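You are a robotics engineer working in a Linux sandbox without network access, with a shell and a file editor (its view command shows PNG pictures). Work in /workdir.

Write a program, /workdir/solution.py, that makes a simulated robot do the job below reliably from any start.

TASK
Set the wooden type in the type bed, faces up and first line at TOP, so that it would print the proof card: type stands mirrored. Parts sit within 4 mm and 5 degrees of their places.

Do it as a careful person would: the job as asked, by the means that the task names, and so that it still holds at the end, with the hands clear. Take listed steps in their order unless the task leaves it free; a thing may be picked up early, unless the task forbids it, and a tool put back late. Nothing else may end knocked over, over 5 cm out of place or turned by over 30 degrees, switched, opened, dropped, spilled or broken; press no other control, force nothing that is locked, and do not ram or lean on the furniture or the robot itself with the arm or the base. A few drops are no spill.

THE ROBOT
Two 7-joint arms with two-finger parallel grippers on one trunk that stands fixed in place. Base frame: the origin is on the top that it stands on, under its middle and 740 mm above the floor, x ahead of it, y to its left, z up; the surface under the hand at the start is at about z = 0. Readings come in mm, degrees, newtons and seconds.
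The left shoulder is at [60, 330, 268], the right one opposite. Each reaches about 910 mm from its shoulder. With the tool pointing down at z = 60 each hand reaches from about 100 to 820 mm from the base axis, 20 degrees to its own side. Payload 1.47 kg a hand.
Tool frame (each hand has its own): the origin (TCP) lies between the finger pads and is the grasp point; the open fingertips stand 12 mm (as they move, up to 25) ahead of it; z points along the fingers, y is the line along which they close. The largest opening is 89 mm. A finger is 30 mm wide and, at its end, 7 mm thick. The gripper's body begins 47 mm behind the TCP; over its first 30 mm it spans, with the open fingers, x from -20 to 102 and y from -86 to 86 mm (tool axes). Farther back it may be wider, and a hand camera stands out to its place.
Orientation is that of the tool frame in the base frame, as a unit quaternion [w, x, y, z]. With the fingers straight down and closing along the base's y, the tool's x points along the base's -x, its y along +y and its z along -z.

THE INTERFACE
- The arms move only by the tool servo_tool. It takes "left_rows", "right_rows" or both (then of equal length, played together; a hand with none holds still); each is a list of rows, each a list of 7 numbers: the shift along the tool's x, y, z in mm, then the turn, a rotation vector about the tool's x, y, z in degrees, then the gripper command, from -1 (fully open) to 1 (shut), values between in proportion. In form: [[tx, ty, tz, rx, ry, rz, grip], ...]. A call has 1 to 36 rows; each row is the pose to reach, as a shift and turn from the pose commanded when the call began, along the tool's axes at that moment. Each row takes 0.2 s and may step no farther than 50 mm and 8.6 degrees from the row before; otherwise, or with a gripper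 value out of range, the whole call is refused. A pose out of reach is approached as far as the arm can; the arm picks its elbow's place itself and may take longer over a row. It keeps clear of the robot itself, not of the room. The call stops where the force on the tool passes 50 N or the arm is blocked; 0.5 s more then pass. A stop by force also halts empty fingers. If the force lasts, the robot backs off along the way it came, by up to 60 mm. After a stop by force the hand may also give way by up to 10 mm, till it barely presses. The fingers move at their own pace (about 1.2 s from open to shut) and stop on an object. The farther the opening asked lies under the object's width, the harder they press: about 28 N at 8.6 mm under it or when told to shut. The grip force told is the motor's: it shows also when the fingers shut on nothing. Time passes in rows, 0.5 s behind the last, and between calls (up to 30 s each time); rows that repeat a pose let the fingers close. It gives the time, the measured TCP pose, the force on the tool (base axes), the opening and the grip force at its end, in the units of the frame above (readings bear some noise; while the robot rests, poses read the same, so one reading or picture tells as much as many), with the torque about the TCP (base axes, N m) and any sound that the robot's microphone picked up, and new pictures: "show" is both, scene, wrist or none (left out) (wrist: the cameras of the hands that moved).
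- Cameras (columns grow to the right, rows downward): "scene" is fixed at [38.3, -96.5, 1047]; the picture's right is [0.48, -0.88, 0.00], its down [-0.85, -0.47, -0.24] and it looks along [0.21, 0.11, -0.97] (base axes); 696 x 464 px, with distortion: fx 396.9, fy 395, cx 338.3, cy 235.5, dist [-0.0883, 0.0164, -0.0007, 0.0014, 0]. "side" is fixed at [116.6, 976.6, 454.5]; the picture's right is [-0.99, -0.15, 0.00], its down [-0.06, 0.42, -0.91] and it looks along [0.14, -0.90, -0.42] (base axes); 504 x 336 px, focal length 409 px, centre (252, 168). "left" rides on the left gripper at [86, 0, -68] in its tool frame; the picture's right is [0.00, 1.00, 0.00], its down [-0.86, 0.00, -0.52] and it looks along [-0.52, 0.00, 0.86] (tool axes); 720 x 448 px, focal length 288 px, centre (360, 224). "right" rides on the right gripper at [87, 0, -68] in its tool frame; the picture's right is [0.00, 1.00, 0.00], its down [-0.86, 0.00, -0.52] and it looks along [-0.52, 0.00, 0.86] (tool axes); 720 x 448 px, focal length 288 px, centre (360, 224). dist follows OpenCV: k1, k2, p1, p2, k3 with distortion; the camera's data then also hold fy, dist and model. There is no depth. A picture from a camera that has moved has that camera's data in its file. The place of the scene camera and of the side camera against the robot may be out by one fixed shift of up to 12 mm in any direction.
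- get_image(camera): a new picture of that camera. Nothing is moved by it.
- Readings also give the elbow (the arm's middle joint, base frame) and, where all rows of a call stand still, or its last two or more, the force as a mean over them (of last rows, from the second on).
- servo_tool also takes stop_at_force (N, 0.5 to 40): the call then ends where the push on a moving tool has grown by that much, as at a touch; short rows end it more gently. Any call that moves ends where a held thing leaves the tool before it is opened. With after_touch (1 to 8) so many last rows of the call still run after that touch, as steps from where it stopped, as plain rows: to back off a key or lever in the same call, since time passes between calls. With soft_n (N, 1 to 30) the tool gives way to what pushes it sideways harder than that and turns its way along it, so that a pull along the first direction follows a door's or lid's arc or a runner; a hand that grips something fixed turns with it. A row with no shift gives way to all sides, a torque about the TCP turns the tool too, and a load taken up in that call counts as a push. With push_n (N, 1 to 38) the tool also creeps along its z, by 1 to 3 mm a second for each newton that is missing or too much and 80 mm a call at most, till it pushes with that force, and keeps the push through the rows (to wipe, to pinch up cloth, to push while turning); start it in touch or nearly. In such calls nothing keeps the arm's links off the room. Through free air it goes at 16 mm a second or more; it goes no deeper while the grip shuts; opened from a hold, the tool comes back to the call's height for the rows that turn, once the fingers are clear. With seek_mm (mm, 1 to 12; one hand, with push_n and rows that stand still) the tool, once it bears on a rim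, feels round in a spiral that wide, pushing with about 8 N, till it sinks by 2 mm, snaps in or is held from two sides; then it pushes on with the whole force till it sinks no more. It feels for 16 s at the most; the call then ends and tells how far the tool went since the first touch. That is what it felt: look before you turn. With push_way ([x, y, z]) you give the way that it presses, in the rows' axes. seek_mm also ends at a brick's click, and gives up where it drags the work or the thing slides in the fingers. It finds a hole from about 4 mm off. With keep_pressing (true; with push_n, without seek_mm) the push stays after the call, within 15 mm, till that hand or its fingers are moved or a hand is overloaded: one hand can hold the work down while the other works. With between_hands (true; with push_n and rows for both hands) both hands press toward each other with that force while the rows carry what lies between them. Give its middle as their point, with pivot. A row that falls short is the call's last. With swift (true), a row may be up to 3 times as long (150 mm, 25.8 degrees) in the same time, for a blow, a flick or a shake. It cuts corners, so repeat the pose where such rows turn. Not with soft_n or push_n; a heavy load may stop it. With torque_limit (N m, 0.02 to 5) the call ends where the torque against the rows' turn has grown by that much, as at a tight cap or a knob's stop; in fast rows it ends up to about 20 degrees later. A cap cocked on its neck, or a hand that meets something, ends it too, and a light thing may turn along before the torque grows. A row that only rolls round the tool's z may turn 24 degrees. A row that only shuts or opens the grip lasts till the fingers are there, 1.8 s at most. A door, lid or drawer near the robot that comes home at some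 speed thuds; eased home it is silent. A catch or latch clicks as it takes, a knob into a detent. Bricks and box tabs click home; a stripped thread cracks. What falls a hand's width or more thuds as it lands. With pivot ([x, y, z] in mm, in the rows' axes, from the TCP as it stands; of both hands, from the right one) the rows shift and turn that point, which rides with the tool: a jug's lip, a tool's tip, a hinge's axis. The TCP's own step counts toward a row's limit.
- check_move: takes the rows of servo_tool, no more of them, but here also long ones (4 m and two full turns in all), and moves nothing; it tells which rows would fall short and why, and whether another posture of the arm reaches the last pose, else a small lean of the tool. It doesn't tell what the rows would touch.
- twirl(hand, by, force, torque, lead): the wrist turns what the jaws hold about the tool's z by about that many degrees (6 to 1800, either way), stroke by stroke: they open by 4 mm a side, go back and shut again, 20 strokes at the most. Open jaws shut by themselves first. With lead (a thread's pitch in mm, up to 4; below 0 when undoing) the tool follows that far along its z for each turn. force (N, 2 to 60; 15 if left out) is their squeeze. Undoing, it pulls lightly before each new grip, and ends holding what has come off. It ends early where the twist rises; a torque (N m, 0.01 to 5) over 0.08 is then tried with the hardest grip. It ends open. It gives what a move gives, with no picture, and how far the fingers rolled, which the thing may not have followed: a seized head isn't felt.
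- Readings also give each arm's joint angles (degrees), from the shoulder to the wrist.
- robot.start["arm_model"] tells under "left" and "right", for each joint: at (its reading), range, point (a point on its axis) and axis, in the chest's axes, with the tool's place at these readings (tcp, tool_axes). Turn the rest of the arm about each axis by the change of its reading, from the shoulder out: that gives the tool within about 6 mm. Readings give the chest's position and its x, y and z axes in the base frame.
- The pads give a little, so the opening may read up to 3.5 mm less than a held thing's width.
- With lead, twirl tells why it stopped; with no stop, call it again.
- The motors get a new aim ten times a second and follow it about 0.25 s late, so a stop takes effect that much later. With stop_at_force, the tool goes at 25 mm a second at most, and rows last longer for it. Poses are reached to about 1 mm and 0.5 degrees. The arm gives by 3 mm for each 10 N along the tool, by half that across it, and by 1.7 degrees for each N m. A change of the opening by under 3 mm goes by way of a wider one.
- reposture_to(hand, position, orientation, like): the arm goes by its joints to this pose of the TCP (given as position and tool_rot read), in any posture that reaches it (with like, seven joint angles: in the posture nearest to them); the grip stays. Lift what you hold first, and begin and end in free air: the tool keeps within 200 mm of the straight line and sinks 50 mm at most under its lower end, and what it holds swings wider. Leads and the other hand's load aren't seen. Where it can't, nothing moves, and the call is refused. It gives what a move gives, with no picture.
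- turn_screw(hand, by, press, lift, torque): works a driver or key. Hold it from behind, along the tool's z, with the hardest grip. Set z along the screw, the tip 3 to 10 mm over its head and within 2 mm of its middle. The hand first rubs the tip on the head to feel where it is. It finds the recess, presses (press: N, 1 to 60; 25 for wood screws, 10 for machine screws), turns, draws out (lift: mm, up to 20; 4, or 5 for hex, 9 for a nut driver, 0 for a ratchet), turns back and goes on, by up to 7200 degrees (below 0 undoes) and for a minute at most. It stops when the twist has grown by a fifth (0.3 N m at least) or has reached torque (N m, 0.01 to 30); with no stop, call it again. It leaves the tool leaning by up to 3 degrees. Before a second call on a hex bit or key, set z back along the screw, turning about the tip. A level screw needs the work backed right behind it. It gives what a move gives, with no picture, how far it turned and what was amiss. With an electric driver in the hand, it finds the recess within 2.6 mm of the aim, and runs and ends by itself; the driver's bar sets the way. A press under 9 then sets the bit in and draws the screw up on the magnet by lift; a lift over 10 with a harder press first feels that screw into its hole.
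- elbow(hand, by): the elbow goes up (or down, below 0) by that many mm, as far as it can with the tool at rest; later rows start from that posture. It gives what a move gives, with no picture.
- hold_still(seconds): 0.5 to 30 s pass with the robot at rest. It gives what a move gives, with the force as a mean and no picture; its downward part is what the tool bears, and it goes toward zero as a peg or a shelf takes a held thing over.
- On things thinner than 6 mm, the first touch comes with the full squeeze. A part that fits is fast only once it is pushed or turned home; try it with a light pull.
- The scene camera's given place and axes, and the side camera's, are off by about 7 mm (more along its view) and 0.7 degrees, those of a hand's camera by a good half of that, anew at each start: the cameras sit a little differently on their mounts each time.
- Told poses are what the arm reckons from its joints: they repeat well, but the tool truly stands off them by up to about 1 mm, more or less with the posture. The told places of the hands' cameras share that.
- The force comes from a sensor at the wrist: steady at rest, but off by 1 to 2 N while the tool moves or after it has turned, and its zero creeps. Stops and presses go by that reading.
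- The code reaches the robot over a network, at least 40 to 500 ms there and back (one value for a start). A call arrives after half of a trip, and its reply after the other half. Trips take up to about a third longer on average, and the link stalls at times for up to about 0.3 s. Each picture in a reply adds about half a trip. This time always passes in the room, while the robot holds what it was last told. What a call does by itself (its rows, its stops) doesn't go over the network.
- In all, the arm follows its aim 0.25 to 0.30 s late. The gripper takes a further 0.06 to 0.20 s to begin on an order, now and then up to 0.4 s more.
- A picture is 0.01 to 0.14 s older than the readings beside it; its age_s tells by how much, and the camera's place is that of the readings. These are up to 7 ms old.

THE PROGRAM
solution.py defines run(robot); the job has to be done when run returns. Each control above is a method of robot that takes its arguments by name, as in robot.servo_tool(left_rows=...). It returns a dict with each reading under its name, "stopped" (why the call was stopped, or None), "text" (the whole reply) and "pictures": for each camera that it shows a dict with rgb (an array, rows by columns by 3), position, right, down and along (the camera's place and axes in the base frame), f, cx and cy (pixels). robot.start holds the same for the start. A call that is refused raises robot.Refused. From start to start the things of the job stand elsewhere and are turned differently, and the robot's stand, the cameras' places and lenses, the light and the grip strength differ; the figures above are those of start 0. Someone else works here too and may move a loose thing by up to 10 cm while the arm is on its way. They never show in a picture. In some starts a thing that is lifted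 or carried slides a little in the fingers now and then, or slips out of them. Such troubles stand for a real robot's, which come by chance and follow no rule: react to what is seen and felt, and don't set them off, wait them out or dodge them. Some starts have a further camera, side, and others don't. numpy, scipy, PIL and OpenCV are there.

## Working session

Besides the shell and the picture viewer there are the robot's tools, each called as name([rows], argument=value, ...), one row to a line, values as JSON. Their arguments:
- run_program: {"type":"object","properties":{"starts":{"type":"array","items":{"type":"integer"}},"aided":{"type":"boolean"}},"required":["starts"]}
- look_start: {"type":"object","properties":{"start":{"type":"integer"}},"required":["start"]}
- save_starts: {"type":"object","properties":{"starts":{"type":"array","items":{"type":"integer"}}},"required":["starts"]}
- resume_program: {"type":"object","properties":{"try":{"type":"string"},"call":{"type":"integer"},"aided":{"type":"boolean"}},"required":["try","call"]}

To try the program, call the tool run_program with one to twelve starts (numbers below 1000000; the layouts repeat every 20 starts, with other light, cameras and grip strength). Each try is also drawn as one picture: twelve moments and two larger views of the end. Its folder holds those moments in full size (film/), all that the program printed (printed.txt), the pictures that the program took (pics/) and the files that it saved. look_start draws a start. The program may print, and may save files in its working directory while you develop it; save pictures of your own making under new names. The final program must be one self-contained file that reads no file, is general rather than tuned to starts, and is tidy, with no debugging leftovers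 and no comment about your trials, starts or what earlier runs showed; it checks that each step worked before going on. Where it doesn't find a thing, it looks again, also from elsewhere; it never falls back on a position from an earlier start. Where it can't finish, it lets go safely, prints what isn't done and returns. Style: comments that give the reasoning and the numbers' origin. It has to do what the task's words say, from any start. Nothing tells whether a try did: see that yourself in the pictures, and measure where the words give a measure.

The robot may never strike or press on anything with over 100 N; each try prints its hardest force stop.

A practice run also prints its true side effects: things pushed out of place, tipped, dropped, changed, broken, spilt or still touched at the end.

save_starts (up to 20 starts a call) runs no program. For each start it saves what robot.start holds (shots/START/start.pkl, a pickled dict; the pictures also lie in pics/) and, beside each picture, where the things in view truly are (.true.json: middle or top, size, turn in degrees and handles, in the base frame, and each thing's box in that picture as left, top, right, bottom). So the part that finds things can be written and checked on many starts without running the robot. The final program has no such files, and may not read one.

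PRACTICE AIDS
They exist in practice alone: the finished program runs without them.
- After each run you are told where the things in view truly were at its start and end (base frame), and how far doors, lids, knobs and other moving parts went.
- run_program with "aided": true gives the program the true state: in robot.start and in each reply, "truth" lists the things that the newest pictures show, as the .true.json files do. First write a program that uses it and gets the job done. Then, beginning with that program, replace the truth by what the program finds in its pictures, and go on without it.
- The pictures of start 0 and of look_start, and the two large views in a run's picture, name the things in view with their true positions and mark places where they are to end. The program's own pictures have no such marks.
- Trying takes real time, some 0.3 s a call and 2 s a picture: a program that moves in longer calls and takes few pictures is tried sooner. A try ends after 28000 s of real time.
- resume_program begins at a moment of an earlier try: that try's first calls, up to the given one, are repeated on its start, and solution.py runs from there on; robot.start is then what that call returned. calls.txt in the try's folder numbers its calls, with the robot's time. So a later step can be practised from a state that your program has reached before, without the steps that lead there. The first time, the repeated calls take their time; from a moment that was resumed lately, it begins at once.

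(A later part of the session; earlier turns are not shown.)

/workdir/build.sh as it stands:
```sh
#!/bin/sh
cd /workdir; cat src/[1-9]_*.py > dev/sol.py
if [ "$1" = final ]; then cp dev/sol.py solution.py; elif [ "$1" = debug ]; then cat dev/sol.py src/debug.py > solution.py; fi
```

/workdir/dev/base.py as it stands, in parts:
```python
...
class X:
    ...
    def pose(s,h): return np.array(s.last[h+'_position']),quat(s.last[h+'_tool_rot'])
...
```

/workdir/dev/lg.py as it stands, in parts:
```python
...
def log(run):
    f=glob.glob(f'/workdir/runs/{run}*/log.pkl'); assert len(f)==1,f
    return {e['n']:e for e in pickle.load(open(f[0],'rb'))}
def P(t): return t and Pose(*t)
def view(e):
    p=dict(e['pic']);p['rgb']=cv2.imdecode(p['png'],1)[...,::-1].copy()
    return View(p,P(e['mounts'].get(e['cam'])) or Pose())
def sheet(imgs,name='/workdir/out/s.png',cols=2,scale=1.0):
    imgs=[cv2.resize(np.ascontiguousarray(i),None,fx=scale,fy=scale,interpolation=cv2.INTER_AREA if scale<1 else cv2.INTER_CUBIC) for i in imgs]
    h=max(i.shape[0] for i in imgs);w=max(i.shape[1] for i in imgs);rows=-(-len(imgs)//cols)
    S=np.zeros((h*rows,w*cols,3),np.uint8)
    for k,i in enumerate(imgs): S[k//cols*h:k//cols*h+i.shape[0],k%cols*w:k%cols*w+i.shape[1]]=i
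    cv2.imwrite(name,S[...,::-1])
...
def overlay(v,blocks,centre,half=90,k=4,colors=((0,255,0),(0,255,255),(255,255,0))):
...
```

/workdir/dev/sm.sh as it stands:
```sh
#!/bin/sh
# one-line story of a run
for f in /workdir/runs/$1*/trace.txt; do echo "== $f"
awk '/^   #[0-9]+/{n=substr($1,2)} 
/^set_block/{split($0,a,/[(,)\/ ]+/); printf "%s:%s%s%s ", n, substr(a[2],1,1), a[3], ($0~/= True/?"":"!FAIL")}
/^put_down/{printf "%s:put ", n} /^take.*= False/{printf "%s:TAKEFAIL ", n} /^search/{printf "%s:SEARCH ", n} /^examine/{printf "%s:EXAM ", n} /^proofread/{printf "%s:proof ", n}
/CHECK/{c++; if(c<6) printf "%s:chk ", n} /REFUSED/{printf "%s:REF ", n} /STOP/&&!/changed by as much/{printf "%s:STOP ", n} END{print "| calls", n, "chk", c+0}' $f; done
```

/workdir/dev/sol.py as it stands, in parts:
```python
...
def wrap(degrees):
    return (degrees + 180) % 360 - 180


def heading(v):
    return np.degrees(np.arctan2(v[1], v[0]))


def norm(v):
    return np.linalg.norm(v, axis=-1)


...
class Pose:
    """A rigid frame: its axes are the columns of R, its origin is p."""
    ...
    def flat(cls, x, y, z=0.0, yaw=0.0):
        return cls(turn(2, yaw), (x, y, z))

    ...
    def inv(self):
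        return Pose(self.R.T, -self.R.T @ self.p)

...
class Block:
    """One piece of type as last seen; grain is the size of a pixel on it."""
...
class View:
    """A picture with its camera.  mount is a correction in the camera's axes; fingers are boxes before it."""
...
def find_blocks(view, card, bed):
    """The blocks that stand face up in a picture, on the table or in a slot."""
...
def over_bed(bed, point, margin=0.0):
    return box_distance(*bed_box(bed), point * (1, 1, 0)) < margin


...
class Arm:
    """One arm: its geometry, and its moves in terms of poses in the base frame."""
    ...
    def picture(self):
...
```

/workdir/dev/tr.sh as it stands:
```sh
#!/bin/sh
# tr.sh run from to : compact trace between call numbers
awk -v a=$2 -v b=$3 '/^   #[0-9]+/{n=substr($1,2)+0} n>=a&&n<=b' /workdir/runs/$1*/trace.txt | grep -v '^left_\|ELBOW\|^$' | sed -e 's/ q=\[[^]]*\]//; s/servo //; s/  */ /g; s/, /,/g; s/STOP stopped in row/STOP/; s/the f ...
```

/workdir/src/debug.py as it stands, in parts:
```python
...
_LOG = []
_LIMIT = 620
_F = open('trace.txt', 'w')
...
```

```bash
cd /workdir; sed -i 's/^_LIMIT = 620/_LIMIT = 800/' src/debug.py; ./build.sh debug; python -c "import solution"; python -m pyflakes solution.py 2>/dev/null | head
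```

```text
(no output)
```

run_program(starts=[4,7,12,16], aided=true)

```text
start 4: the program ran to its end; ended at 741 s after 414 calls; force stops 0; side effects: none; picture: runs/009_start4/film.png
truly, at the start (base frame, mm): letter c type block middle [116.0, -233.0, 12.0], turned -173.0 degrees; letter r type block middle [187.0, 537.0, 12.0], turned -80.0 degrees; letter a type block middle [387.0, -71.0, 12.0], turned 152.0 degrees; letter f type block middle [193.0, -156.0, 12.0], turned 70.0 degrees; letter t type block middle [434.0, 467.0, 12.0], turned -37.0 degrees; letter w type block middle [280.0, 297.0, 12.0], turned 142.0 degrees; letter i type block middle [366.0, -138.0, 12.0], turned -46.0 degrees; letter t type block middle [600.0, -77.0, 12.0], turned 39.0 degrees; letter h type block middle [157.0, 422.0, 12.0], turned 124.0 degrees; heart type block middle [543.0, 367.0, 12.0], turned -149.0 degrees; letter h type block middle [396.0, -302.0, 12.0], turned 36.0 degrees; letter e type block middle [470.0, 215.0, 12.0], turned -10.0 degrees; letter a type block middle [207.0, -11.0, 12.0], turned 155.0 degrees; letter r type block middle [311.0, 441.0, 12.0], turned 179.0 degrees; letter t type block middle [322.0, -52.0, 12.0], turned 90.0 degrees; proof card middle [595.0, 167.0, 107.0], turned -87.0 degrees
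truly, at the end (base frame, mm): letter c type block middle [389.0, 69.0, 18.0], turned -90.0 degrees; letter r type block middle [389.0, 101.0, 18.0], turned -90.0 degrees; letter a type block middle [389.0, 135.0, 18.0], turned -90.0 degrees; letter f type block middle [389.0, 166.0, 18.0], turned -90.0 degrees; letter t type block middle [269.0, 193.0, 18.0], turned -90.0 degrees; letter w type block middle [329.0, 73.0, 18.0], turned -90.0 degrees; letter i type block middle [329.0, 104.0, 18.0], turned 90.0 degrees; letter t type block middle [329.0, 126.0, 18.0], turned -90.0 degrees; letter h type block middle [329.0, 156.0, 18.0], turned -90.0 degrees; heart type block middle [329.0, 192.0, 18.0], turned -90.0 degrees; letter h type block middle [269.0, 68.0, 18.0], turned -90.0 degrees; letter e type block middle [269.0, 98.0, 18.0], turned -90.0 degrees; letter a type block middle [269.0, 129.0, 18.0], turned -90.0 degrees; letter r type block middle [269.0, 163.0, 18.0], turned -90.0 degrees; letter t type block middle [389.0, 193.0, 18.0], turned -90.0 degrees
The proof reads: CRAFT / WITH(heart) / HEART
The A has slipped out of the fingers.
All lines are set and proofread.
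real 960 s; BED (327.8, 128.5, -90.08)

start 7: the program ran to its end; ended at 695 s after 404 calls; force stops 0; side effects: none; picture: runs/009_start7/film.png
truly, at the start (base frame, mm): letter c type block middle [97.0, 223.0, 12.0], turned 142.0 degrees; letter r type block middle [428.0, 337.0, 12.0], turned 105.0 degrees; letter a type block middle [256.0, -34.0, 12.0], turned 51.0 degrees; letter f type block middle [98.0, 70.0, 12.0], turned -4.0 degrees; letter t type block middle [196.0, 364.0, 12.0], turned -82.0 degrees; letter w type block middle [542.0, 362.0, 12.0], turned -147.0 degrees; letter i type block middle [267.0, 318.0, 12.0], turned 96.0 degrees; letter t type block middle [159.0, 267.0, 12.0], turned -45.0 degrees; letter h type block middle [478.0, 410.0, 12.0], turned -105.0 degrees; heart type block middle [389.0, 454.0, 12.0], turned -77.0 degrees; letter h type block middle [143.0, -6.0, 12.0], turned 65.0 degrees; letter e type block middle [629.0, 224.0, 12.0], turned -77.0 degrees; letter a type block middle [510.0, 236.0, 12.0], turned -77.0 degrees; letter r type block middle [573.0, 303.0, 12.0], turned -20.0 degrees; letter t type block middle [210.0, -117.0, 12.0], turned -179.0 degrees; proof card middle [473.0, -46.0, 107.0], turned -130.0 degrees
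truly, at the end (base frame, mm): letter c type block middle [324.0, 57.0, 18.0], turned -135.0 degrees; letter r type block middle [347.0, 79.0, 18.0], turned -135.0 degrees; letter a type block middle [371.0, 104.0, 18.0], turned -135.0 degrees; letter f type block middle [392.0, 125.0, 18.0], turned -135.0 degrees; letter t type block middle [327.0, 229.0, 18.0], turned -135.0 degrees; letter w type block middle [284.0, 101.0, 18.0], turned -135.0 degrees; letter i type block middle [307.0, 124.0, 18.0], turned 45.0 degrees; letter t type block middle [322.0, 139.0, 18.0], turned -135.0 degrees; letter h type block middle [239.0, 141.0, 18.0], turned -135.0 degrees; heart type block middle [369.0, 186.0, 18.0], turned -135.0 degrees; letter h type block middle [343.0, 161.0, 18.0], turned -135.0 degrees; letter e type block middle [259.0, 162.0, 18.0], turned -135.0 degrees; letter a type block middle [282.0, 184.0, 18.0], turned -135.0 degrees; letter r type block middle [306.0, 208.0, 18.0], turned -135.0 degrees; letter t type block middle [412.0, 144.0, 18.0], turned -135.0 degrees
The proof reads: CRAFT / WITH(heart) / HEART
All lines are set and proofread.
real 911 s; BED (323.9, 142.3, -134.8)

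start 12: the program ran to its end; ended at 1001 s after 467 calls; force stops 0; side effects: none; picture: runs/009_start12/film.png
truly, at the start (base frame, mm): letter c type block middle [84.0, -196.0, 12.0], turned -60.0 degrees; letter r type block middle [482.0, 111.0, 12.0], turned -76.0 degrees; letter a type block middle [425.0, -511.0, 12.0], turned 5.0 degrees; letter f type block middle [312.0, -287.0, 12.0], turned -159.0 degrees; letter t type block middle [242.0, 344.0, 12.0], turned -26.0 degrees; letter w type block middle [405.0, 202.0, 12.0], turned 97.0 degrees; letter i type block middle [396.0, -406.0, 12.0], turned -82.0 degrees; letter t type block middle [3.0, -421.0, 12.0], turned 119.0 degrees; letter h type block middle [127.0, 5.0, 12.0], turned 83.0 degrees; heart type block middle [164.0, 260.0, 12.0], turned -58.0 degrees; letter h type block middle [267.0, -420.0, 12.0], turned 82.0 degrees; letter e type block middle [84.0, -131.0, 12.0], turned 152.0 degrees; letter a type block middle [92.0, 151.0, 12.0], turned 105.0 degrees; letter r type block middle [414.0, 124.0, 12.0], turned 105.0 degrees; letter t type block middle [519.0, -363.0, 12.0], turned -174.0 degrees; proof card middle [564.0, -121.0, 107.0], turned -84.0 degrees
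truly, at the end (base frame, mm): letter c type block middle [339.0, -181.0, 18.0], turned -90.0 degrees; letter r type block middle [219.0, -87.0, 18.0], turned -90.0 degrees; letter a type block middle [339.0, -114.0, 18.0], turned -90.0 degrees; letter f type block middle [339.0, -84.0, 18.0], turned -90.0 degrees; letter t type block middle [279.0, -124.0, 18.0], turned -90.0 degrees; letter w type block middle [279.0, -178.0, 18.0], turned -90.0 degrees; letter i type block middle [279.0, -146.0, 18.0], turned -90.0 degrees; letter t type block middle [219.0, -57.0, 18.0], turned -90.0 degrees; letter h type block middle [219.0, -182.0, 18.0], turned -90.0 degrees; heart type block middle [279.0, -58.0, 18.0], turned -90.0 degrees; letter h type block middle [279.0, -94.0, 18.0], turned -90.0 degrees; letter e type block middle [219.0, -152.0, 18.0], turned -90.0 degrees; letter a type block middle [219.0, -120.0, 18.0], turned -90.0 degrees; letter r type block middle [339.0, -149.0, 18.0], turned -90.0 degrees; letter t type block middle [339.0, -57.0, 18.0], turned -90.0 degrees
The proof reads: CRAFT / WITH(heart) / HEART
All lines are set and proofread.
real 1209 s; BED (279.6, -118.9, -89.81)

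start 16: the program ran to its end; ended at 798 s after 449 calls; force stops 0; side effects: none; picture: runs/009_start16/film.png
truly, at the start (base frame, mm): letter c type block middle [212.0, -273.0, 12.0], turned -56.0 degrees; letter r type block middle [167.0, 24.0, 12.0], turned 64.0 degrees; letter a type block middle [309.0, -334.0, 12.0], turned 147.0 degrees; letter f type block middle [539.0, -324.0, 12.0], turned -74.0 degrees; letter t type block middle [471.0, 91.0, 12.0], turned -128.0 degrees; letter w type block middle [477.0, 205.0, 12.0], turned -111.0 degrees; letter i type block middle [479.0, -101.0, 12.0], turned -75.0 degrees; letter t type block middle [460.0, -470.0, 12.0], turned -58.0 degrees; letter h type block middle [336.0, 316.0, 12.0], turned -84.0 degrees; heart type block middle [304.0, 147.0, 12.0], turned -133.0 degrees; letter h type block middle [410.0, -319.0, 12.0], turned -136.0 degrees; letter e type block middle [363.0, 158.0, 12.0], turned -171.0 degrees; letter a type block middle [427.0, 313.0, 12.0], turned -76.0 degrees; letter r type block middle [245.0, 214.0, 12.0], turned 162.0 degrees; letter t type block middle [367.0, -490.0, 12.0], turned -65.0 degrees; proof card middle [624.0, -56.0, 107.0], turned -89.0 degrees
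truly, at the end (base frame, mm): letter c type block middle [389.0, -131.0, 18.0], turned -90.0 degrees; letter r type block middle [269.0, -37.0, 18.0], turned -90.0 degrees; letter a type block middle [269.0, -71.0, 18.0], turned -90.0 degrees; letter f type block middle [389.0, -34.0, 18.0], turned -90.0 degrees; letter t type block middle [329.0, -74.0, 18.0], turned -90.0 degrees; letter w type block middle [329.0, -127.0, 18.0], turned -90.0 degrees; letter i type block middle [329.0, -96.0, 18.0], turned 90.0 degrees; letter t type block middle [269.0, -7.0, 18.0], turned -90.0 degrees; letter h type block middle [329.0, -44.0, 18.0], turned -90.0 degrees; heart type block middle [329.0, -8.0, 18.0], turned -90.0 degrees; letter h type block middle [269.0, -132.0, 18.0], turned -90.0 degrees; letter e type block middle [269.0, -102.0, 18.0], turned -90.0 degrees; letter a type block middle [389.0, -66.0, 18.0], turned -90.0 degrees; letter r type block middle [389.0, -99.0, 18.0], turned -90.0 degrees; letter t type block middle [389.0, -7.0, 18.0], turned -90.0 degrees
The proof reads: CRAFT / WITH(heart) / HEART
All lines are set and proofread.
real 1023 s; BED (329.1, -70.5, -89.88)
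```

View /workdir/runs/009_start4/film.png

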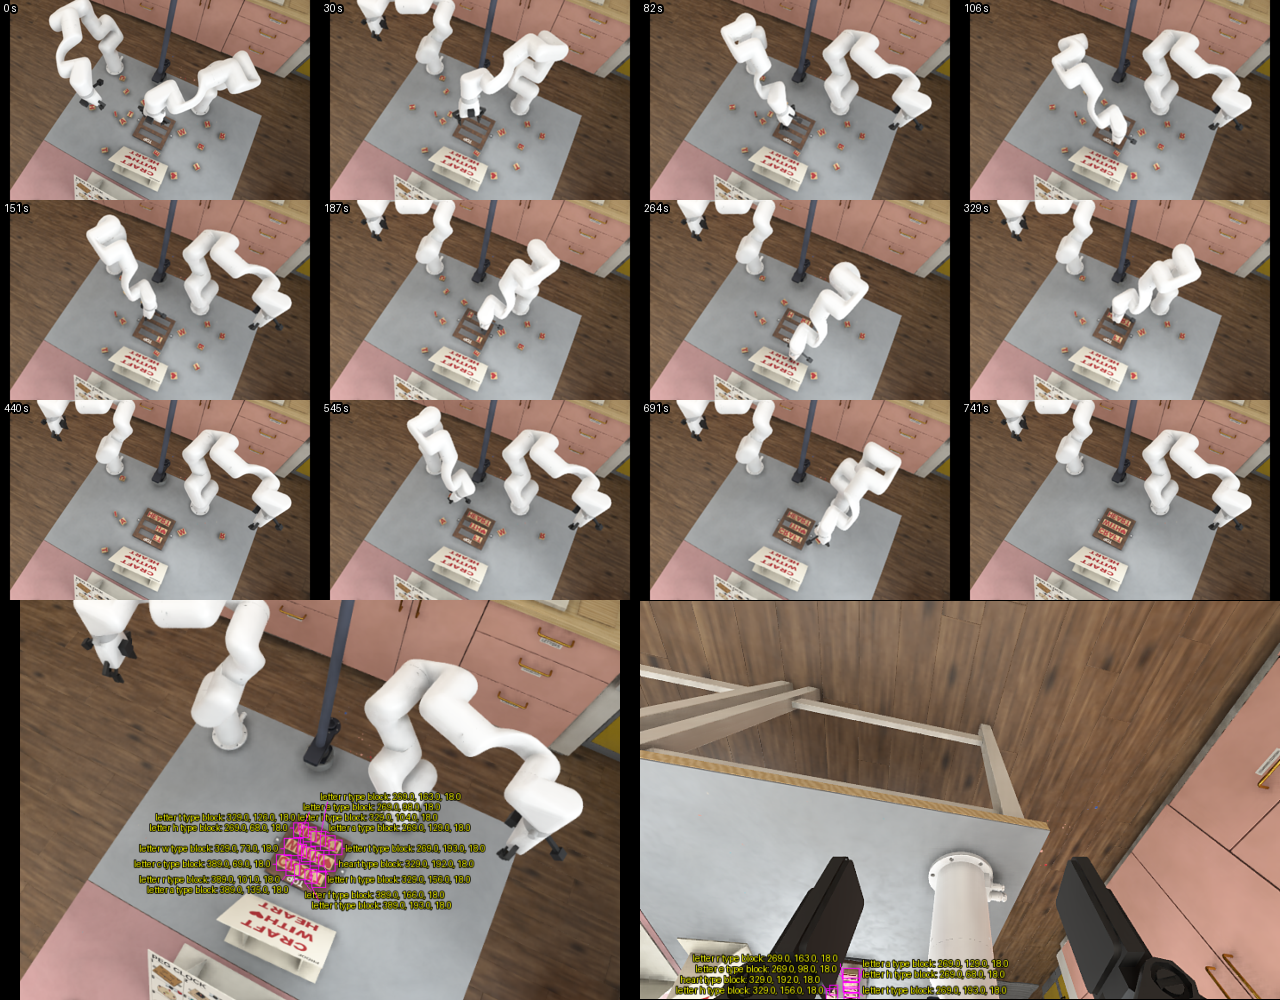

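```bash
cd /workdir; dev/sm.sh 009; grep -c NOROUTE runs/009*/trace.txt; ls runs/009_start4 runs/009_start4/film | head -40
```

```text
== /workdir/runs/009_start12/trace.txt
70:rT 87:rF 98:put 122:lH 138:lE 149:put 165:lC 181:lR 204:rA 216:put 234:rT 252:rR 265:put 284:rA 302:put 320:l* 336:put 353:rH 370:put 388:lT 411:rI 431:rI 456:lW 462:proof | calls 467 chk 0
== /workdir/runs/009_start16/trace.txt
63:rH 79:rT 96:rF 112:rT 128:rR 145:r* 162:rE 186:put 192:proof 192:rA!FAIL 210:rA 234:lH 252:lT 276:rI 310:put 317:proof 317:lW!FAIL 344:lI 361:lW 380:put 397:rC 414:rR 438:lA 445:proof | calls 449 chk 0
== /workdir/runs/009_start4/trace.txt
71:rT 87:rH 110:lT 127:lR 144:lF 155:put 171:lE 188:lA 199:put 215:l* 227:put 243:lH 267:rT 292:rI 303:put 319:rC 343:lR 352:STOP 353:lA!FAIL 356:SEARCH 374:lA 385:put 403:lW 410:proof | calls 414 chk 0
== /workdir/runs/009_start7/trace.txt
58:put 75:rT 91:rF 114:l* 131:lH 148:lH 165:lE 177:put 193:lT 200:SEARCH 212:put 254:lI 271:lW 282:put 299:lC 315:lR 332:lA 344:put 360:lT 376:lR 393:lA 400:proof | calls 404 chk 0
runs/009_start12/trace.txt:0
runs/009_start16/trace.txt:0
runs/009_start4/trace.txt:0
runs/009_start7/trace.txt:1
runs/009_start4:
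calls.txt
film
film.png
log.pkl
pics
printed.txt
solution.py
trace.txt

runs/009_start4/film:
00_0s.png
01_30s.png
02_82s.png
03_106s.png
04_151s.png
05_187s.png
06_264s.png
07_329s.png
08_440s.png
09_545s.png
10_691s.png
11_741s.png
```

```bash
cd /workdir; dev/tr.sh 009_start16 162 192 190; echo ......; dev/tr.sh 009_start16 262 345 170 | grep -v "^observe\|^choose"
```

```text
 #162 pic right
observe(view) = (R[268.9 -37.9 16.5]@-89.6g0.5s0.98,F[389.2 -34.9 16.7]@-89.8g0.6s0.98,E[ 269.6 -102.9 16.5]@-89.8g0.7s0.96,H[ 269.5 -132.6 16.4]@-89.7g0.8s0.94) 
set_block(right,E/L2/1) = True 
choose((left,right)) = Grip(right A[ 309.4 -336.8 10.7]@145.0g2.0s0.99 tool [ 309.4 -336.8 34.4]@-35.0 open 49.0 -> A/L2/0) 
 #164 r n=18 t=289.3 [309.4,-336.9,76.2] F=[0.3,0.1,0.1] w=49.2/0.1 
 #165 elbow r n=0 t=290.3 [309.4,-336.9,76.1] F=[0.2,0.0,0.2] w=49.2/0.2 [('EXTRA','right hand out of reach,approached as far as the arm can','row 1')]
 #166 pic right
observe(view) = (A[ 308.7 -333.7 10.7]@146.7g0.7s0.98,C[ 211.6 -273. 10.6]@-55.5g1.4s0.96) 
choose((right)) = Grip(right A[ 308.7 -333.7 10.7]@146.7g0.7s0.98 tool [ 308.7 -333.7 34.4]@-33.3 open 49.0 -> A/L2/0) 
 #167 r n=11 t=293.5 [308.7,-333.8,33.9] F=[-0.1,-0.2,0.0] w=49.2/0.0 
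 #168 r n=4 t=295.4 [308.7,-333.8,34.0] F=[-0.2,-0.1,0.4] w=36.8/21.5 
 #169 r n=5 t=297.1 [308.7,-333.8,76.7] F=[0.0,-0.2,-0.4] w=36.8/21.7 
take(Grip(right A[ 308.7 -333.7 10.7]@146.7g0.7s0.98 tool [ 308.7 -333.7 34.4]@-33.3 open 49.0 -> A/L2/0)) = True 
 #171 r n=17 t=301.4 [269.0,-72.1,71.6] F=[-0.1,-0.2,-0.3] w=36.8/21.9 
 #172 pic right
sight_held(right,view) = True A d [0.09,-0.15,0.08] [-0.0,0.2,0.0] s 0.968
observe(view) = (*[329.1 -8.7 16.7]@-89.6g0.5s0.99,T[268.7 -7.5 16.6]@-89.8g0.4s0.99,F[389.3 -34.9 16.7]@-90.3g0.7s0.97,R[268.9 -37.8 16.6]@-89.8g0.5s0.97,I[ 269.4 -142.8 16.5]@90.3g1.1s0.91
put_in(right,A/L2/0,[329. -70.4 0. ]@-89.9,0) = False 
 #173 r n=2 t=302.9 [268.8,-71.4,73.6] F=[-0.2,-0.1,-0.5] w=36.8/22.1 
 #175 r n=2 t=304.1 [269.3,-100.6,71.6] F=[0.0,-0.1,-0.4] w=36.8/21.7 
 #176 pic right
sight_held(right,view) = True A d [-0.07,0.26,-0.06] [0.0,0.3,0.1] s 0.978
observe(view) = (R[268.8 -37.6 16.6]@-89.7g0.4s0.98) 
put_in(right,A/L2/0,[328.9 -70.5 0. ]@-89.9,1) = False 
 #177 r n=2 t=305.6 [269.3,-100.7,74.3] F=[0.0,0.0,-0.4] w=36.8/21.7 
 #179 r n=2 t=306.9 [269.1,-100.8,71.8] F=[-0.1,-0.1,-0.4] w=36.8/22.2 
 #180 pic right
sight_held(right,view) = True A d [0.02,-0.08,0.02] [-0.0,0.1,0.0] s 0.976
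observe(view) = (R[268.9 -37.5 16.6]@-89.8g0.4s0.98) 
put_in(right,A/L2/0,[328.8 -70.6 0. ]@-89.8,2) = False 
 #181 r n=2 t=308.4 [269.4,-100.6,74.1] F=[-0.4,-0.2,-0.5] w=36.8/21.5 
 #183 r n=6 t=310.4 [329.0,-250.9,76.0] F=[0.1,0.0,-0.2] w=36.8/21.8 
 #184 r n=16 t=314.1 [329.2,-250.7,34.0] F=[-0.4,0.0,0.9] w=36.8/22.2 STOP 15 : force
 #185 r n=4 t=315.8 [329.3,-250.7,34.0] F=[0.0,0.0,-0.1] w=49.2/0.0 
 #186 r n=5 t=317.5 [329.3,-250.7,76.1] F=[0.0,-0.1,-0.2] w=49.2/0.0 
put_down(right,[0. 0. 1.]) = None 
 #188 r n=8 t=320.0 [329.8,-97.4,97.2] F=[0.1,0.0,0.0] w=88.8/0.0 
 #189 pic right
observe(view) = (*[328.9 -8.4 16.9]@-90.0g0.6s0.98,T[268.6 -7.4 16.9]@-89.8g0.6s0.99,T[388.6 -7.6 16.9]@-89.9g0.6s0.99,R[268.7 -37.7 16.9]@-89.6g0.6s0.97,F[389.4 -34.8 16.9]@-90.1g0.6s0.98,I
 #191 r n=26 t=326.5 [329.5,-42.6,96.5] F=[0.1,-0.3,0.4] w=88.8/0.0 
 #192 pic right
observe(view) = (H[ 269.5 -132.3 16.7]@-89.8g0.6s0.98,E[ 269.4 -102.5 16.7]@-89.9g0.6s0.95,I[ 480. -100.9 10.6]@105.3g0.8s0.97,*[328.8 -8.3 16.6]@-90.3g0.8s0.98) 
proofread() = None FORME T[ 0.4 -0.4] F[0.6 0.3] *[-0. -0.2] T[-0.1 -0.4] R[ 0.2 -0.3] E[-0.8 0.2] H[-0.1 0.2]
set_block(right,A/L2/0) = False 
choose((left,right)) = Grip(right A[ 329.2 -250.8 10.7]@-121.1g1.0s1.00 tool [ 329.2 -250.8 34.4]@58.9 open 49.0 -> A/L2/0) 
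......
 #262 pic right
 #263 r n=11 t=457.7 [476.4,-90.5,34.4] F=[-0.1,0.0,-0.1] w=48.8/0.1 
 #264 r n=4 t=459.6 [476.3,-90.6,34.4] F=[-0.2,0.0,-0.1] w=36.8/22.0 
 #265 r n=4 t=461.1 [476.1,-90.6,75.9] F=[-0.1,0.1,-0.3] w=36.8/22.3 
take(Grip(right I[ 479.3 -101. 10.7]@104.9g0.6s0.96 tool [476.6 -90.8 34.4]@-75.1 open 49.0 -> I/L1/-1)) = True 
 #267 r n=23 t=466.6 [329.5,-110.6,72.6] F=[-0.1,0.0,-0.1] w=36.8/21.7 
 #268 elbow r n=0 t=467.9 [329.3,-110.6,72.3] F=[-0.2,0.0,-0.3] w=36.8/21.8 [('EXTRA','right hand out of reach,approached as far as the arm can','row 1')]
 #269 pic right
sight_held(right,view) = True I d [-0.83,-0.11,-0.68] [0.0,-2.5,-0.1] s 0.929
 #270 r n=12 t=471.4 [325.3,-111.1,46.5] F=[0.0,0.0,0.0] w=36.8/22.7 
 #271 r n=13 t=474.7 [328.7,-110.7,41.8] F=[1.0,0.4,0.2] w=36.8/21.9 
enter(right) = True 
 #272 r n=7 t=476.8 [328.7,-106.4,40.9] F=[0.2,-4.2,1.0] w=36.8/22.1 
 #273 r n=5 t=478.1 [328.9,-106.3,40.0] F=[-0.9,-3.3,3.1] w=36.8/21.9 STOP 3 : force
put_in(right,I/L1/-1,[328.8 -70.6 0. ]@-89.9,0) = True 
 #274 r n=4 t=480.9 [329.0,-106.5,40.0] F=[0.1,0.1,0.1] w=44.0/0.0 
 #275 r n=5 t=482.6 [328.6,-105.1,82.4] F=[0.1,0.1,0.1] w=44.0/0.1 
 #276 pic right
set_block(right,I/L1/-1) = True 
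 #278 r n=24 t=488.6 [124.1,-625.0,284.8] F=[0.0,0.3,0.0] w=44.0/0.0 
 #279 elbow r n=0 t=489.8 [123.9,-625.0,284.7] F=[-0.1,0.2,0.3] w=44.0/0.0 [('EXTRA','right hand out of reach,approached as far as the arm can','row 1')]
 #280 r n=4 t=492.2 [124.0,-625.0,284.7] F=[-0.1,0.2,0.2] w=88.8/0.1 
 #281 repos r n=0 t=496.2 [122.8,-623.2,290.5] F=[0.1,0.2,0.1] w=88.8/0.0 
park(right) = None 
 #282 pic scene
take_stock(view) = None card mid [631.1 -53.9 0. ]@-88.5 missing [] n 15
 #284 l n=23 t=502.4 [477.9,205.1,74.5] F=[0.1,0.1,-0.3] w=48.8/0.1 
 #285 elbow l n=0 t=503.9 [477.8,205.6,74.7] F=[0.1,0.1,-0.3] w=48.8/0.0 [('EXTRA','left hand out of reach,approached as far as the arm can','row 1')]
 #286 pic left
 #287 l n=11 t=507.1 [477.2,205.3,32.8] F=[0.0,-0.1,0.0] w=48.8/0.0 
 #288 l n=4 t=509.3 [477.0,205.4,32.7] F=[0.0,-0.1,0.3] w=36.8/21.6 
 #289 l n=5 t=511.0 [477.0,205.3,74.2] F=[0.1,0.0,-0.2] w=36.8/22.2 
take(Grip(left W[476.7 204.3 10.7]@-111.3g0.6s0.98 tool [476.7 204.3 34.4]@68.7 open 49.0 -> W/L1/0)) = True 
 #291 l n=13 t=514.6 [330.2,-125.6,68.2] F=[0.1,0.0,0.0] w=36.8/22.1 
 #292 pic left
sight_held(left,view) = True W d [-0.07,-0.51,-0.07] [-0.1,-0.4,0.1] s 0.978
 #293 l n=11 t=517.9 [329.8,-122.8,56.5] F=[-0.2,-0.2,-0.3] w=36.8/21.7 
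 #294 l n=12 t=521.0 [330.0,-126.1,51.8] F=[-0.3,-1.5,0.5] w=36.8/22.0 
enter(left) = True 
 #295 l n=11 t=523.7 [333.6,-126.2,45.8] F=[0.1,-0.5,0.5] w=36.8/21.7 STOP 10 : force
enter(left) = False 
put_in(left,W/L1/0,[328.6 -70.7 0. ]@-90.1,0) = False 
 #296 l n=6 t=525.6 [333.7,-126.0,72.3] F=[0.0,-0.1,-0.5] w=36.8/21.9 
 #298 l n=3 t=527.1 [329.5,-126.5,70.3] F=[0.0,0.0,-0.4] w=36.8/21.6 
 #299 pic left
sight_held(left,view) = True W d [1.77,-0.06,4.3] [0.1,0.1,0.0] s 0.978
put_in(left,W/L1/0,[328.6 -70.7 -0. ]@-90.1,1) = False 
 #300 l n=2 t=528.8 [329.6,-126.7,72.5] F=[0.0,0.1,-0.4] w=36.8/22.1 
 #302 l n=2 t=530.0 [329.8,-130.1,74.7] F=[0.0,0.2,-0.5] w=36.8/21.6 
 #303 pic left
sight_held(left,view) = True W d [0.13,-0.01,0.58] [0.0,-0.0,0.0] s 0.977
put_in(left,W/L1/0,[328.6 -70.9 -0.1]@-90.1,2) = False 
 #304 l n=2 t=531.5 [329.9,-129.8,76.5] F=[0.1,0.1,-0.3] w=36.8/21.8 
 #306 l n=6 t=533.6 [169.2,-150.8,79.3] F=[0.1,0.0,-0.5] w=36.8/21.3 
 #307 elbow l n=0 t=534.6 [169.6,-151.0,79.3] F=[0.2,0.1,-0.5] w=36.8/22.2 [('EXTRA','left hand out of reach,approached as far as the arm can','row 1')]
 #308 l n=16 t=538.0 [169.8,-151.6,38.6] F=[0.1,-0.3,0.3] w=36.8/21.7 STOP 13 : force
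 #309 l n=4 t=539.9 [169.9,-151.6,38.6] F=[-0.1,-0.1,0.0] w=49.2/0.0 
 #310 l n=5 t=541.6 [169.1,-151.2,80.4] F=[-0.1,0.0,0.0] w=49.2/0.1 
put_down(left,[0. 0. 1.]) = None 
 #312 l n=24 t=547.3 [329.1,-42.8,96.9] F=[-0.3,-0.1,0.2] w=88.8/0.1 
 #313 elbow l n=0 t=548.7 [328.9,-42.9,96.8] F=[-0.4,0.1,0.5] w=88.8/0.1 [('EXTRA','left hand out of reach,approached as far as the arm can','row 1')]
 #314 pic left
 #316 l n=26 t=555.2 [328.8,-97.9,96.8] F=[-0.3,0.4,0.3] w=88.8/0.2 
 #317 pic left
proofread() = None FORME T[ 0.3 -0.4] F[0.6 0.3] *[ 0.4 -0.2] H[ 0.2 -0.3] T[ 0.3 -0.3] I[ 4.3 -0.1] T[-0. -0.4] R[0.2 0.1] A[-0.4 -0. ] E[-0.3 0.3] H[-0.1 0.3]
set_block(left,W/L1/0) = False [1.0s] 
 #318 l n=4 t=557.7 [329.1,-97.7,96.6] F=[-0.1,0.4,0.0] w=48.8/0.1 
 #320 l n=5 t=559.5 [329.5,-110.2,83.0] F=[-0.2,-0.1,0.1] w=48.8/0.0 
 #321 pic left
 #323 l n=25 t=565.9 [329.7,-108.6,82.1] F=[-0.3,-0.1,0.1] w=48.8/0.1 
 #324 elbow l n=0 t=567.4 [329.1,-108.7,82.7] F=[-0.1,-0.2,0.1] w=48.8/0.1 [('EXTRA','left hand out of reach,approached as far as the arm can','row 1')]
 #325 pic left
 #327 l n=25 t=573.7 [329.8,-109.8,82.4] F=[-0.2,-0.1,0.0] w=48.8/0.1 
 #328 pic left
 #330 l n=2 t=575.6 [329.8,-108.9,82.6] F=[-0.2,-0.1,0.0] w=48.8/0.2 
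 #331 pic left
 #332 l n=11 t=578.9 [329.4,-109.9,40.3] F=[0.2,0.0,0.1] w=48.8/0.0 
 #333 l n=4 t=581.0 [329.6,-110.0,40.5] F=[0.2,0.1,0.4] w=37.2/22.0 
 #334 l n=9 t=583.5 [329.0,-109.9,82.6] F=[0.0,0.0,0.0] w=36.8/22.2 
take(Grip(left I[ 329.1 -100.1 16.6]@-87.5g0.6s0.90 tool [ 329.5 -110.6 40.4]@92.5 open 49.0 -> I/L1/-1)) = True 
 #336 l n=2 t=584.8 [328.9,-109.6,72.2] F=[0.1,0.0,0.0] w=36.8/21.8 
 #337 pic left
sight_held(left,view) = True I d [0.3,-0.81,0.25] [-0.1,-3.1,0.0] s 0.950
 #338 l n=12 t=588.3 [332.9,-111.9,47.2] F=[-0.1,-0.1,-0.3] w=36.8/21.6 
 #339 l n=13 t=591.6 [329.3,-111.7,42.7] F=[-1.4,0.1,0.6] w=36.8/21.9 
enter(left) = True 
 #340 l n=7 t=593.8 [329.1,-107.0,42.9] F=[0.1,-3.0,-0.5] w=36.8/21.7 
 #341 l n=5 t=595.5 [329.2,-106.9,42.0] F=[-1.1,-1.6,4.3] w=36.8/21.6 
put_in(left,I/L1/-1,[328.4 -71. 0.1]@-90.1,0) = True 
 #342 l n=4 t=597.6 [329.2,-107.1,42.0] F=[-0.1,0.0,0.0] w=44.0/0.1 
 #343 l n=5 t=599.3 [329.4,-105.5,80.1] F=[0.1,0.2,0.0] w=44.0/0.2 
 #344 pic left
set_block(left,I/L1/-1) = True 
```

```bash
cd /workdir/dev; cat > t9.py <<'E'
from lg import *
import sys
ims=[]
for run in ('009_start4','009_start7','009_start12','009_start16'):
    L=log(run);res=[]
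    for n,e in L.items():
        if e['cam']=='scene' or not e['mounts'][e['cam']] or not e['truth']: continue
        v=view(e);B=find_blocks(v,P(e['card']),P(e['bed']))
        T=e['truth'];T=T['things'] if isinstance(T,dict) else T
        for b in B:
            t=min(T,key=lambda t:norm(np.array(t['centre'])-b.pose.p))
            if b.sort=='H' and ' h ' in t['name']: res.append((round(b.grain,1),abs(wrap(b.pose.yaw-t['yaw']))<20))
            if b.sort=='I' and ' i ' in t['name'] and b.grain<0.75 and not over_bed(P(e['bed']),b.pose.p):
                loc=Pose.flat(*t['centre'],t['yaw']).inv(v.pose.p)
                ims.append(cv2.putText(overlay(v,[],b.pose.p,60,3),f'{heading(loc):.0f}',(5,25),0,0.8,(0,0,255),2))
    print(run,' '.join(f'{g}{"+" if ok else "-"}' for g,ok in sorted(res)))
sheet(ims[:8],cols=4)
E
python t9.py
```

```text
009_start4 0.4+ 0.5+ 0.5+ 0.5+ 0.5+ 0.5+ 0.5+ 0.6+ 0.6+ 0.6+ 0.6+ 0.6+ 0.6+ 0.6+ 0.6+ 0.6+ 0.7+ 0.7+ 0.7+ 0.7+ 0.7+ 0.8- 0.8+ 0.8+ 0.8+ 1.0+ 1.0+ 1.1+ 1.1+ 1.3+ 1.3+ 1.4- 1.4+ 1.6- 1.6+ 1.7+
009_start7 0.4+ 0.4+ 0.4+ 0.4+ 0.4+ 0.4+ 0.5+ 0.5+ 0.5+ 0.5+ 0.5+ 0.5+ 0.5+ 0.6+ 0.6+ 0.6+ 0.6+ 0.6+ 0.6+ 0.6+ 0.6+ 0.7+ 0.7+ 0.7+ 0.7+ 0.7+ 0.7+ 0.7+ 0.8+ 0.8+ 0.9+ 1.0+ 1.0+ 1.4+
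009_start12 0.3+ 0.4+ 0.4+ 0.4+ 0.4+ 0.4+ 0.4+ 0.5+ 0.5+ 0.5+ 0.5+ 0.6+ 0.6+ 0.6+ 0.6+ 0.6+ 0.6+ 0.6+ 0.6+ 0.6+ 0.6+ 0.6+ 0.7+ 0.7+ 0.7+ 0.7+ 0.7+ 0.8+ 0.8+ 1.2+ 1.6-
009_start16 0.4+ 0.4+ 0.4+ 0.4+ 0.4+ 0.4+ 0.5+ 0.5+ 0.5+ 0.5+ 0.5+ 0.6+ 0.6+ 0.6+ 0.6+ 0.6+ 0.6+ 0.6+ 0.6+ 0.6+ 0.6+ 0.6+ 0.6+ 0.6+ 0.7+ 0.7+ 0.7+ 0.7+ 0.7+ 0.7+ 0.7+ 0.8+ 0.8+ 0.8+ 0.8+ 0.8+ 0.8+ 1.0+ 1.0+ 1.0+ 1.3+ 1.4- 1.4+ 1.5+
```

View /workdir/out/s.png

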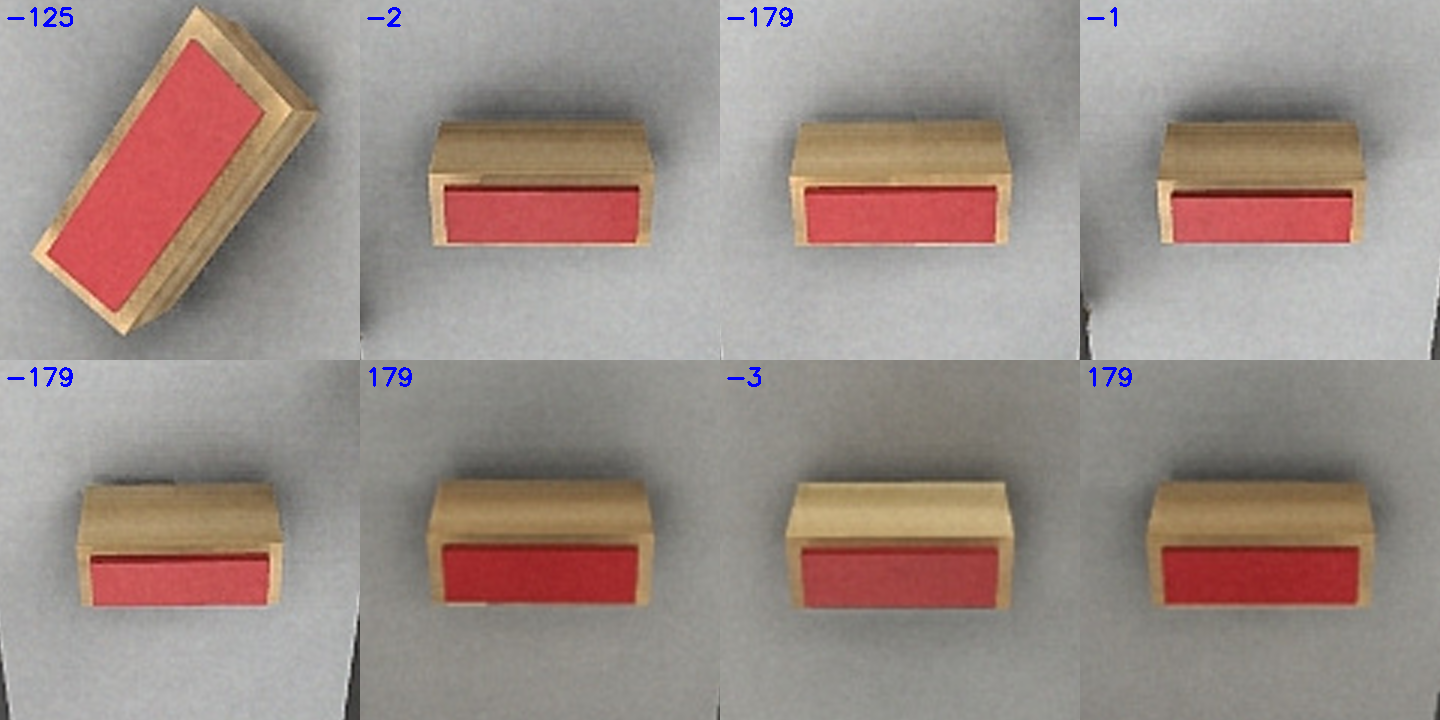

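```bash
cd /workdir/dev; python - <<'E'
s=open('lg.py').read()
s=s.replace("""    return View(p,P(e['mounts'].get(e['cam'])) or Pose())
""","""    if e['cam']=='scene': return View(p)
    class R:
        def get_image(s,camera): return {'pictures':{camera:p}}
    a=Arm(R(),e['cam'],e['state']);a.mount=P(e['mounts'].get(e['cam']));h=e['held'][e['cam']];a.held=h and Block(h[0],P(h[1]))
    return a.picture()
def srt(t): return '*' if 'heart' in t['name'] else t['name'].split()[1].upper()
def things(e):
    T=e['truth'] or [];T=T['things'] if isinstance(T,dict) else T
    return [t for t in T if 'block' in t['name']]
""")
open('lg.py','w').write(s)
E
cat > t10.py <<'E'
# detections against truth over logged runs
from lg import *
import sys,collections
C=collections.Counter();err=[]
for run in sys.argv[1:]:
    L=log(run)
    for n,e in L.items():
        if e['cam']=='scene' or not e['mounts'][e['cam']] or not e['truth']: continue
        v=view(e);B=find_blocks(v,P(e['card']),P(e['bed']));T=things(e)
        for b in B:
            t=min(T,key=lambda t:norm(np.array(t['centre'])-b.pose.p));d=norm((np.array(t['centre'])-b.pose.p)[:2])
            da=abs(wrap((b.pose.yaw-t['yaw'])*(2 if b.sort in 'HI' else 1)))/(2 if b.sort in 'HI' else 1)
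            ok=srt(t)==b.sort and d<2+3*b.grain and da<3+4*b.grain
            C[ok]+=1
            if not ok: print(run,n,b.sort,srt(t),f'd{d:.1f} a{da:.0f} g{b.grain:.1f} s{b.score:.2f}',t['centre'],t.get('tilt'))
print(C)
E
time python t10.py 009_start4 009_start7 009_start12 009_start16
```

```text
Counter({np.True_: 894})
real	0m14.990s
user	0m14.550s
sys	0m0.348s
```

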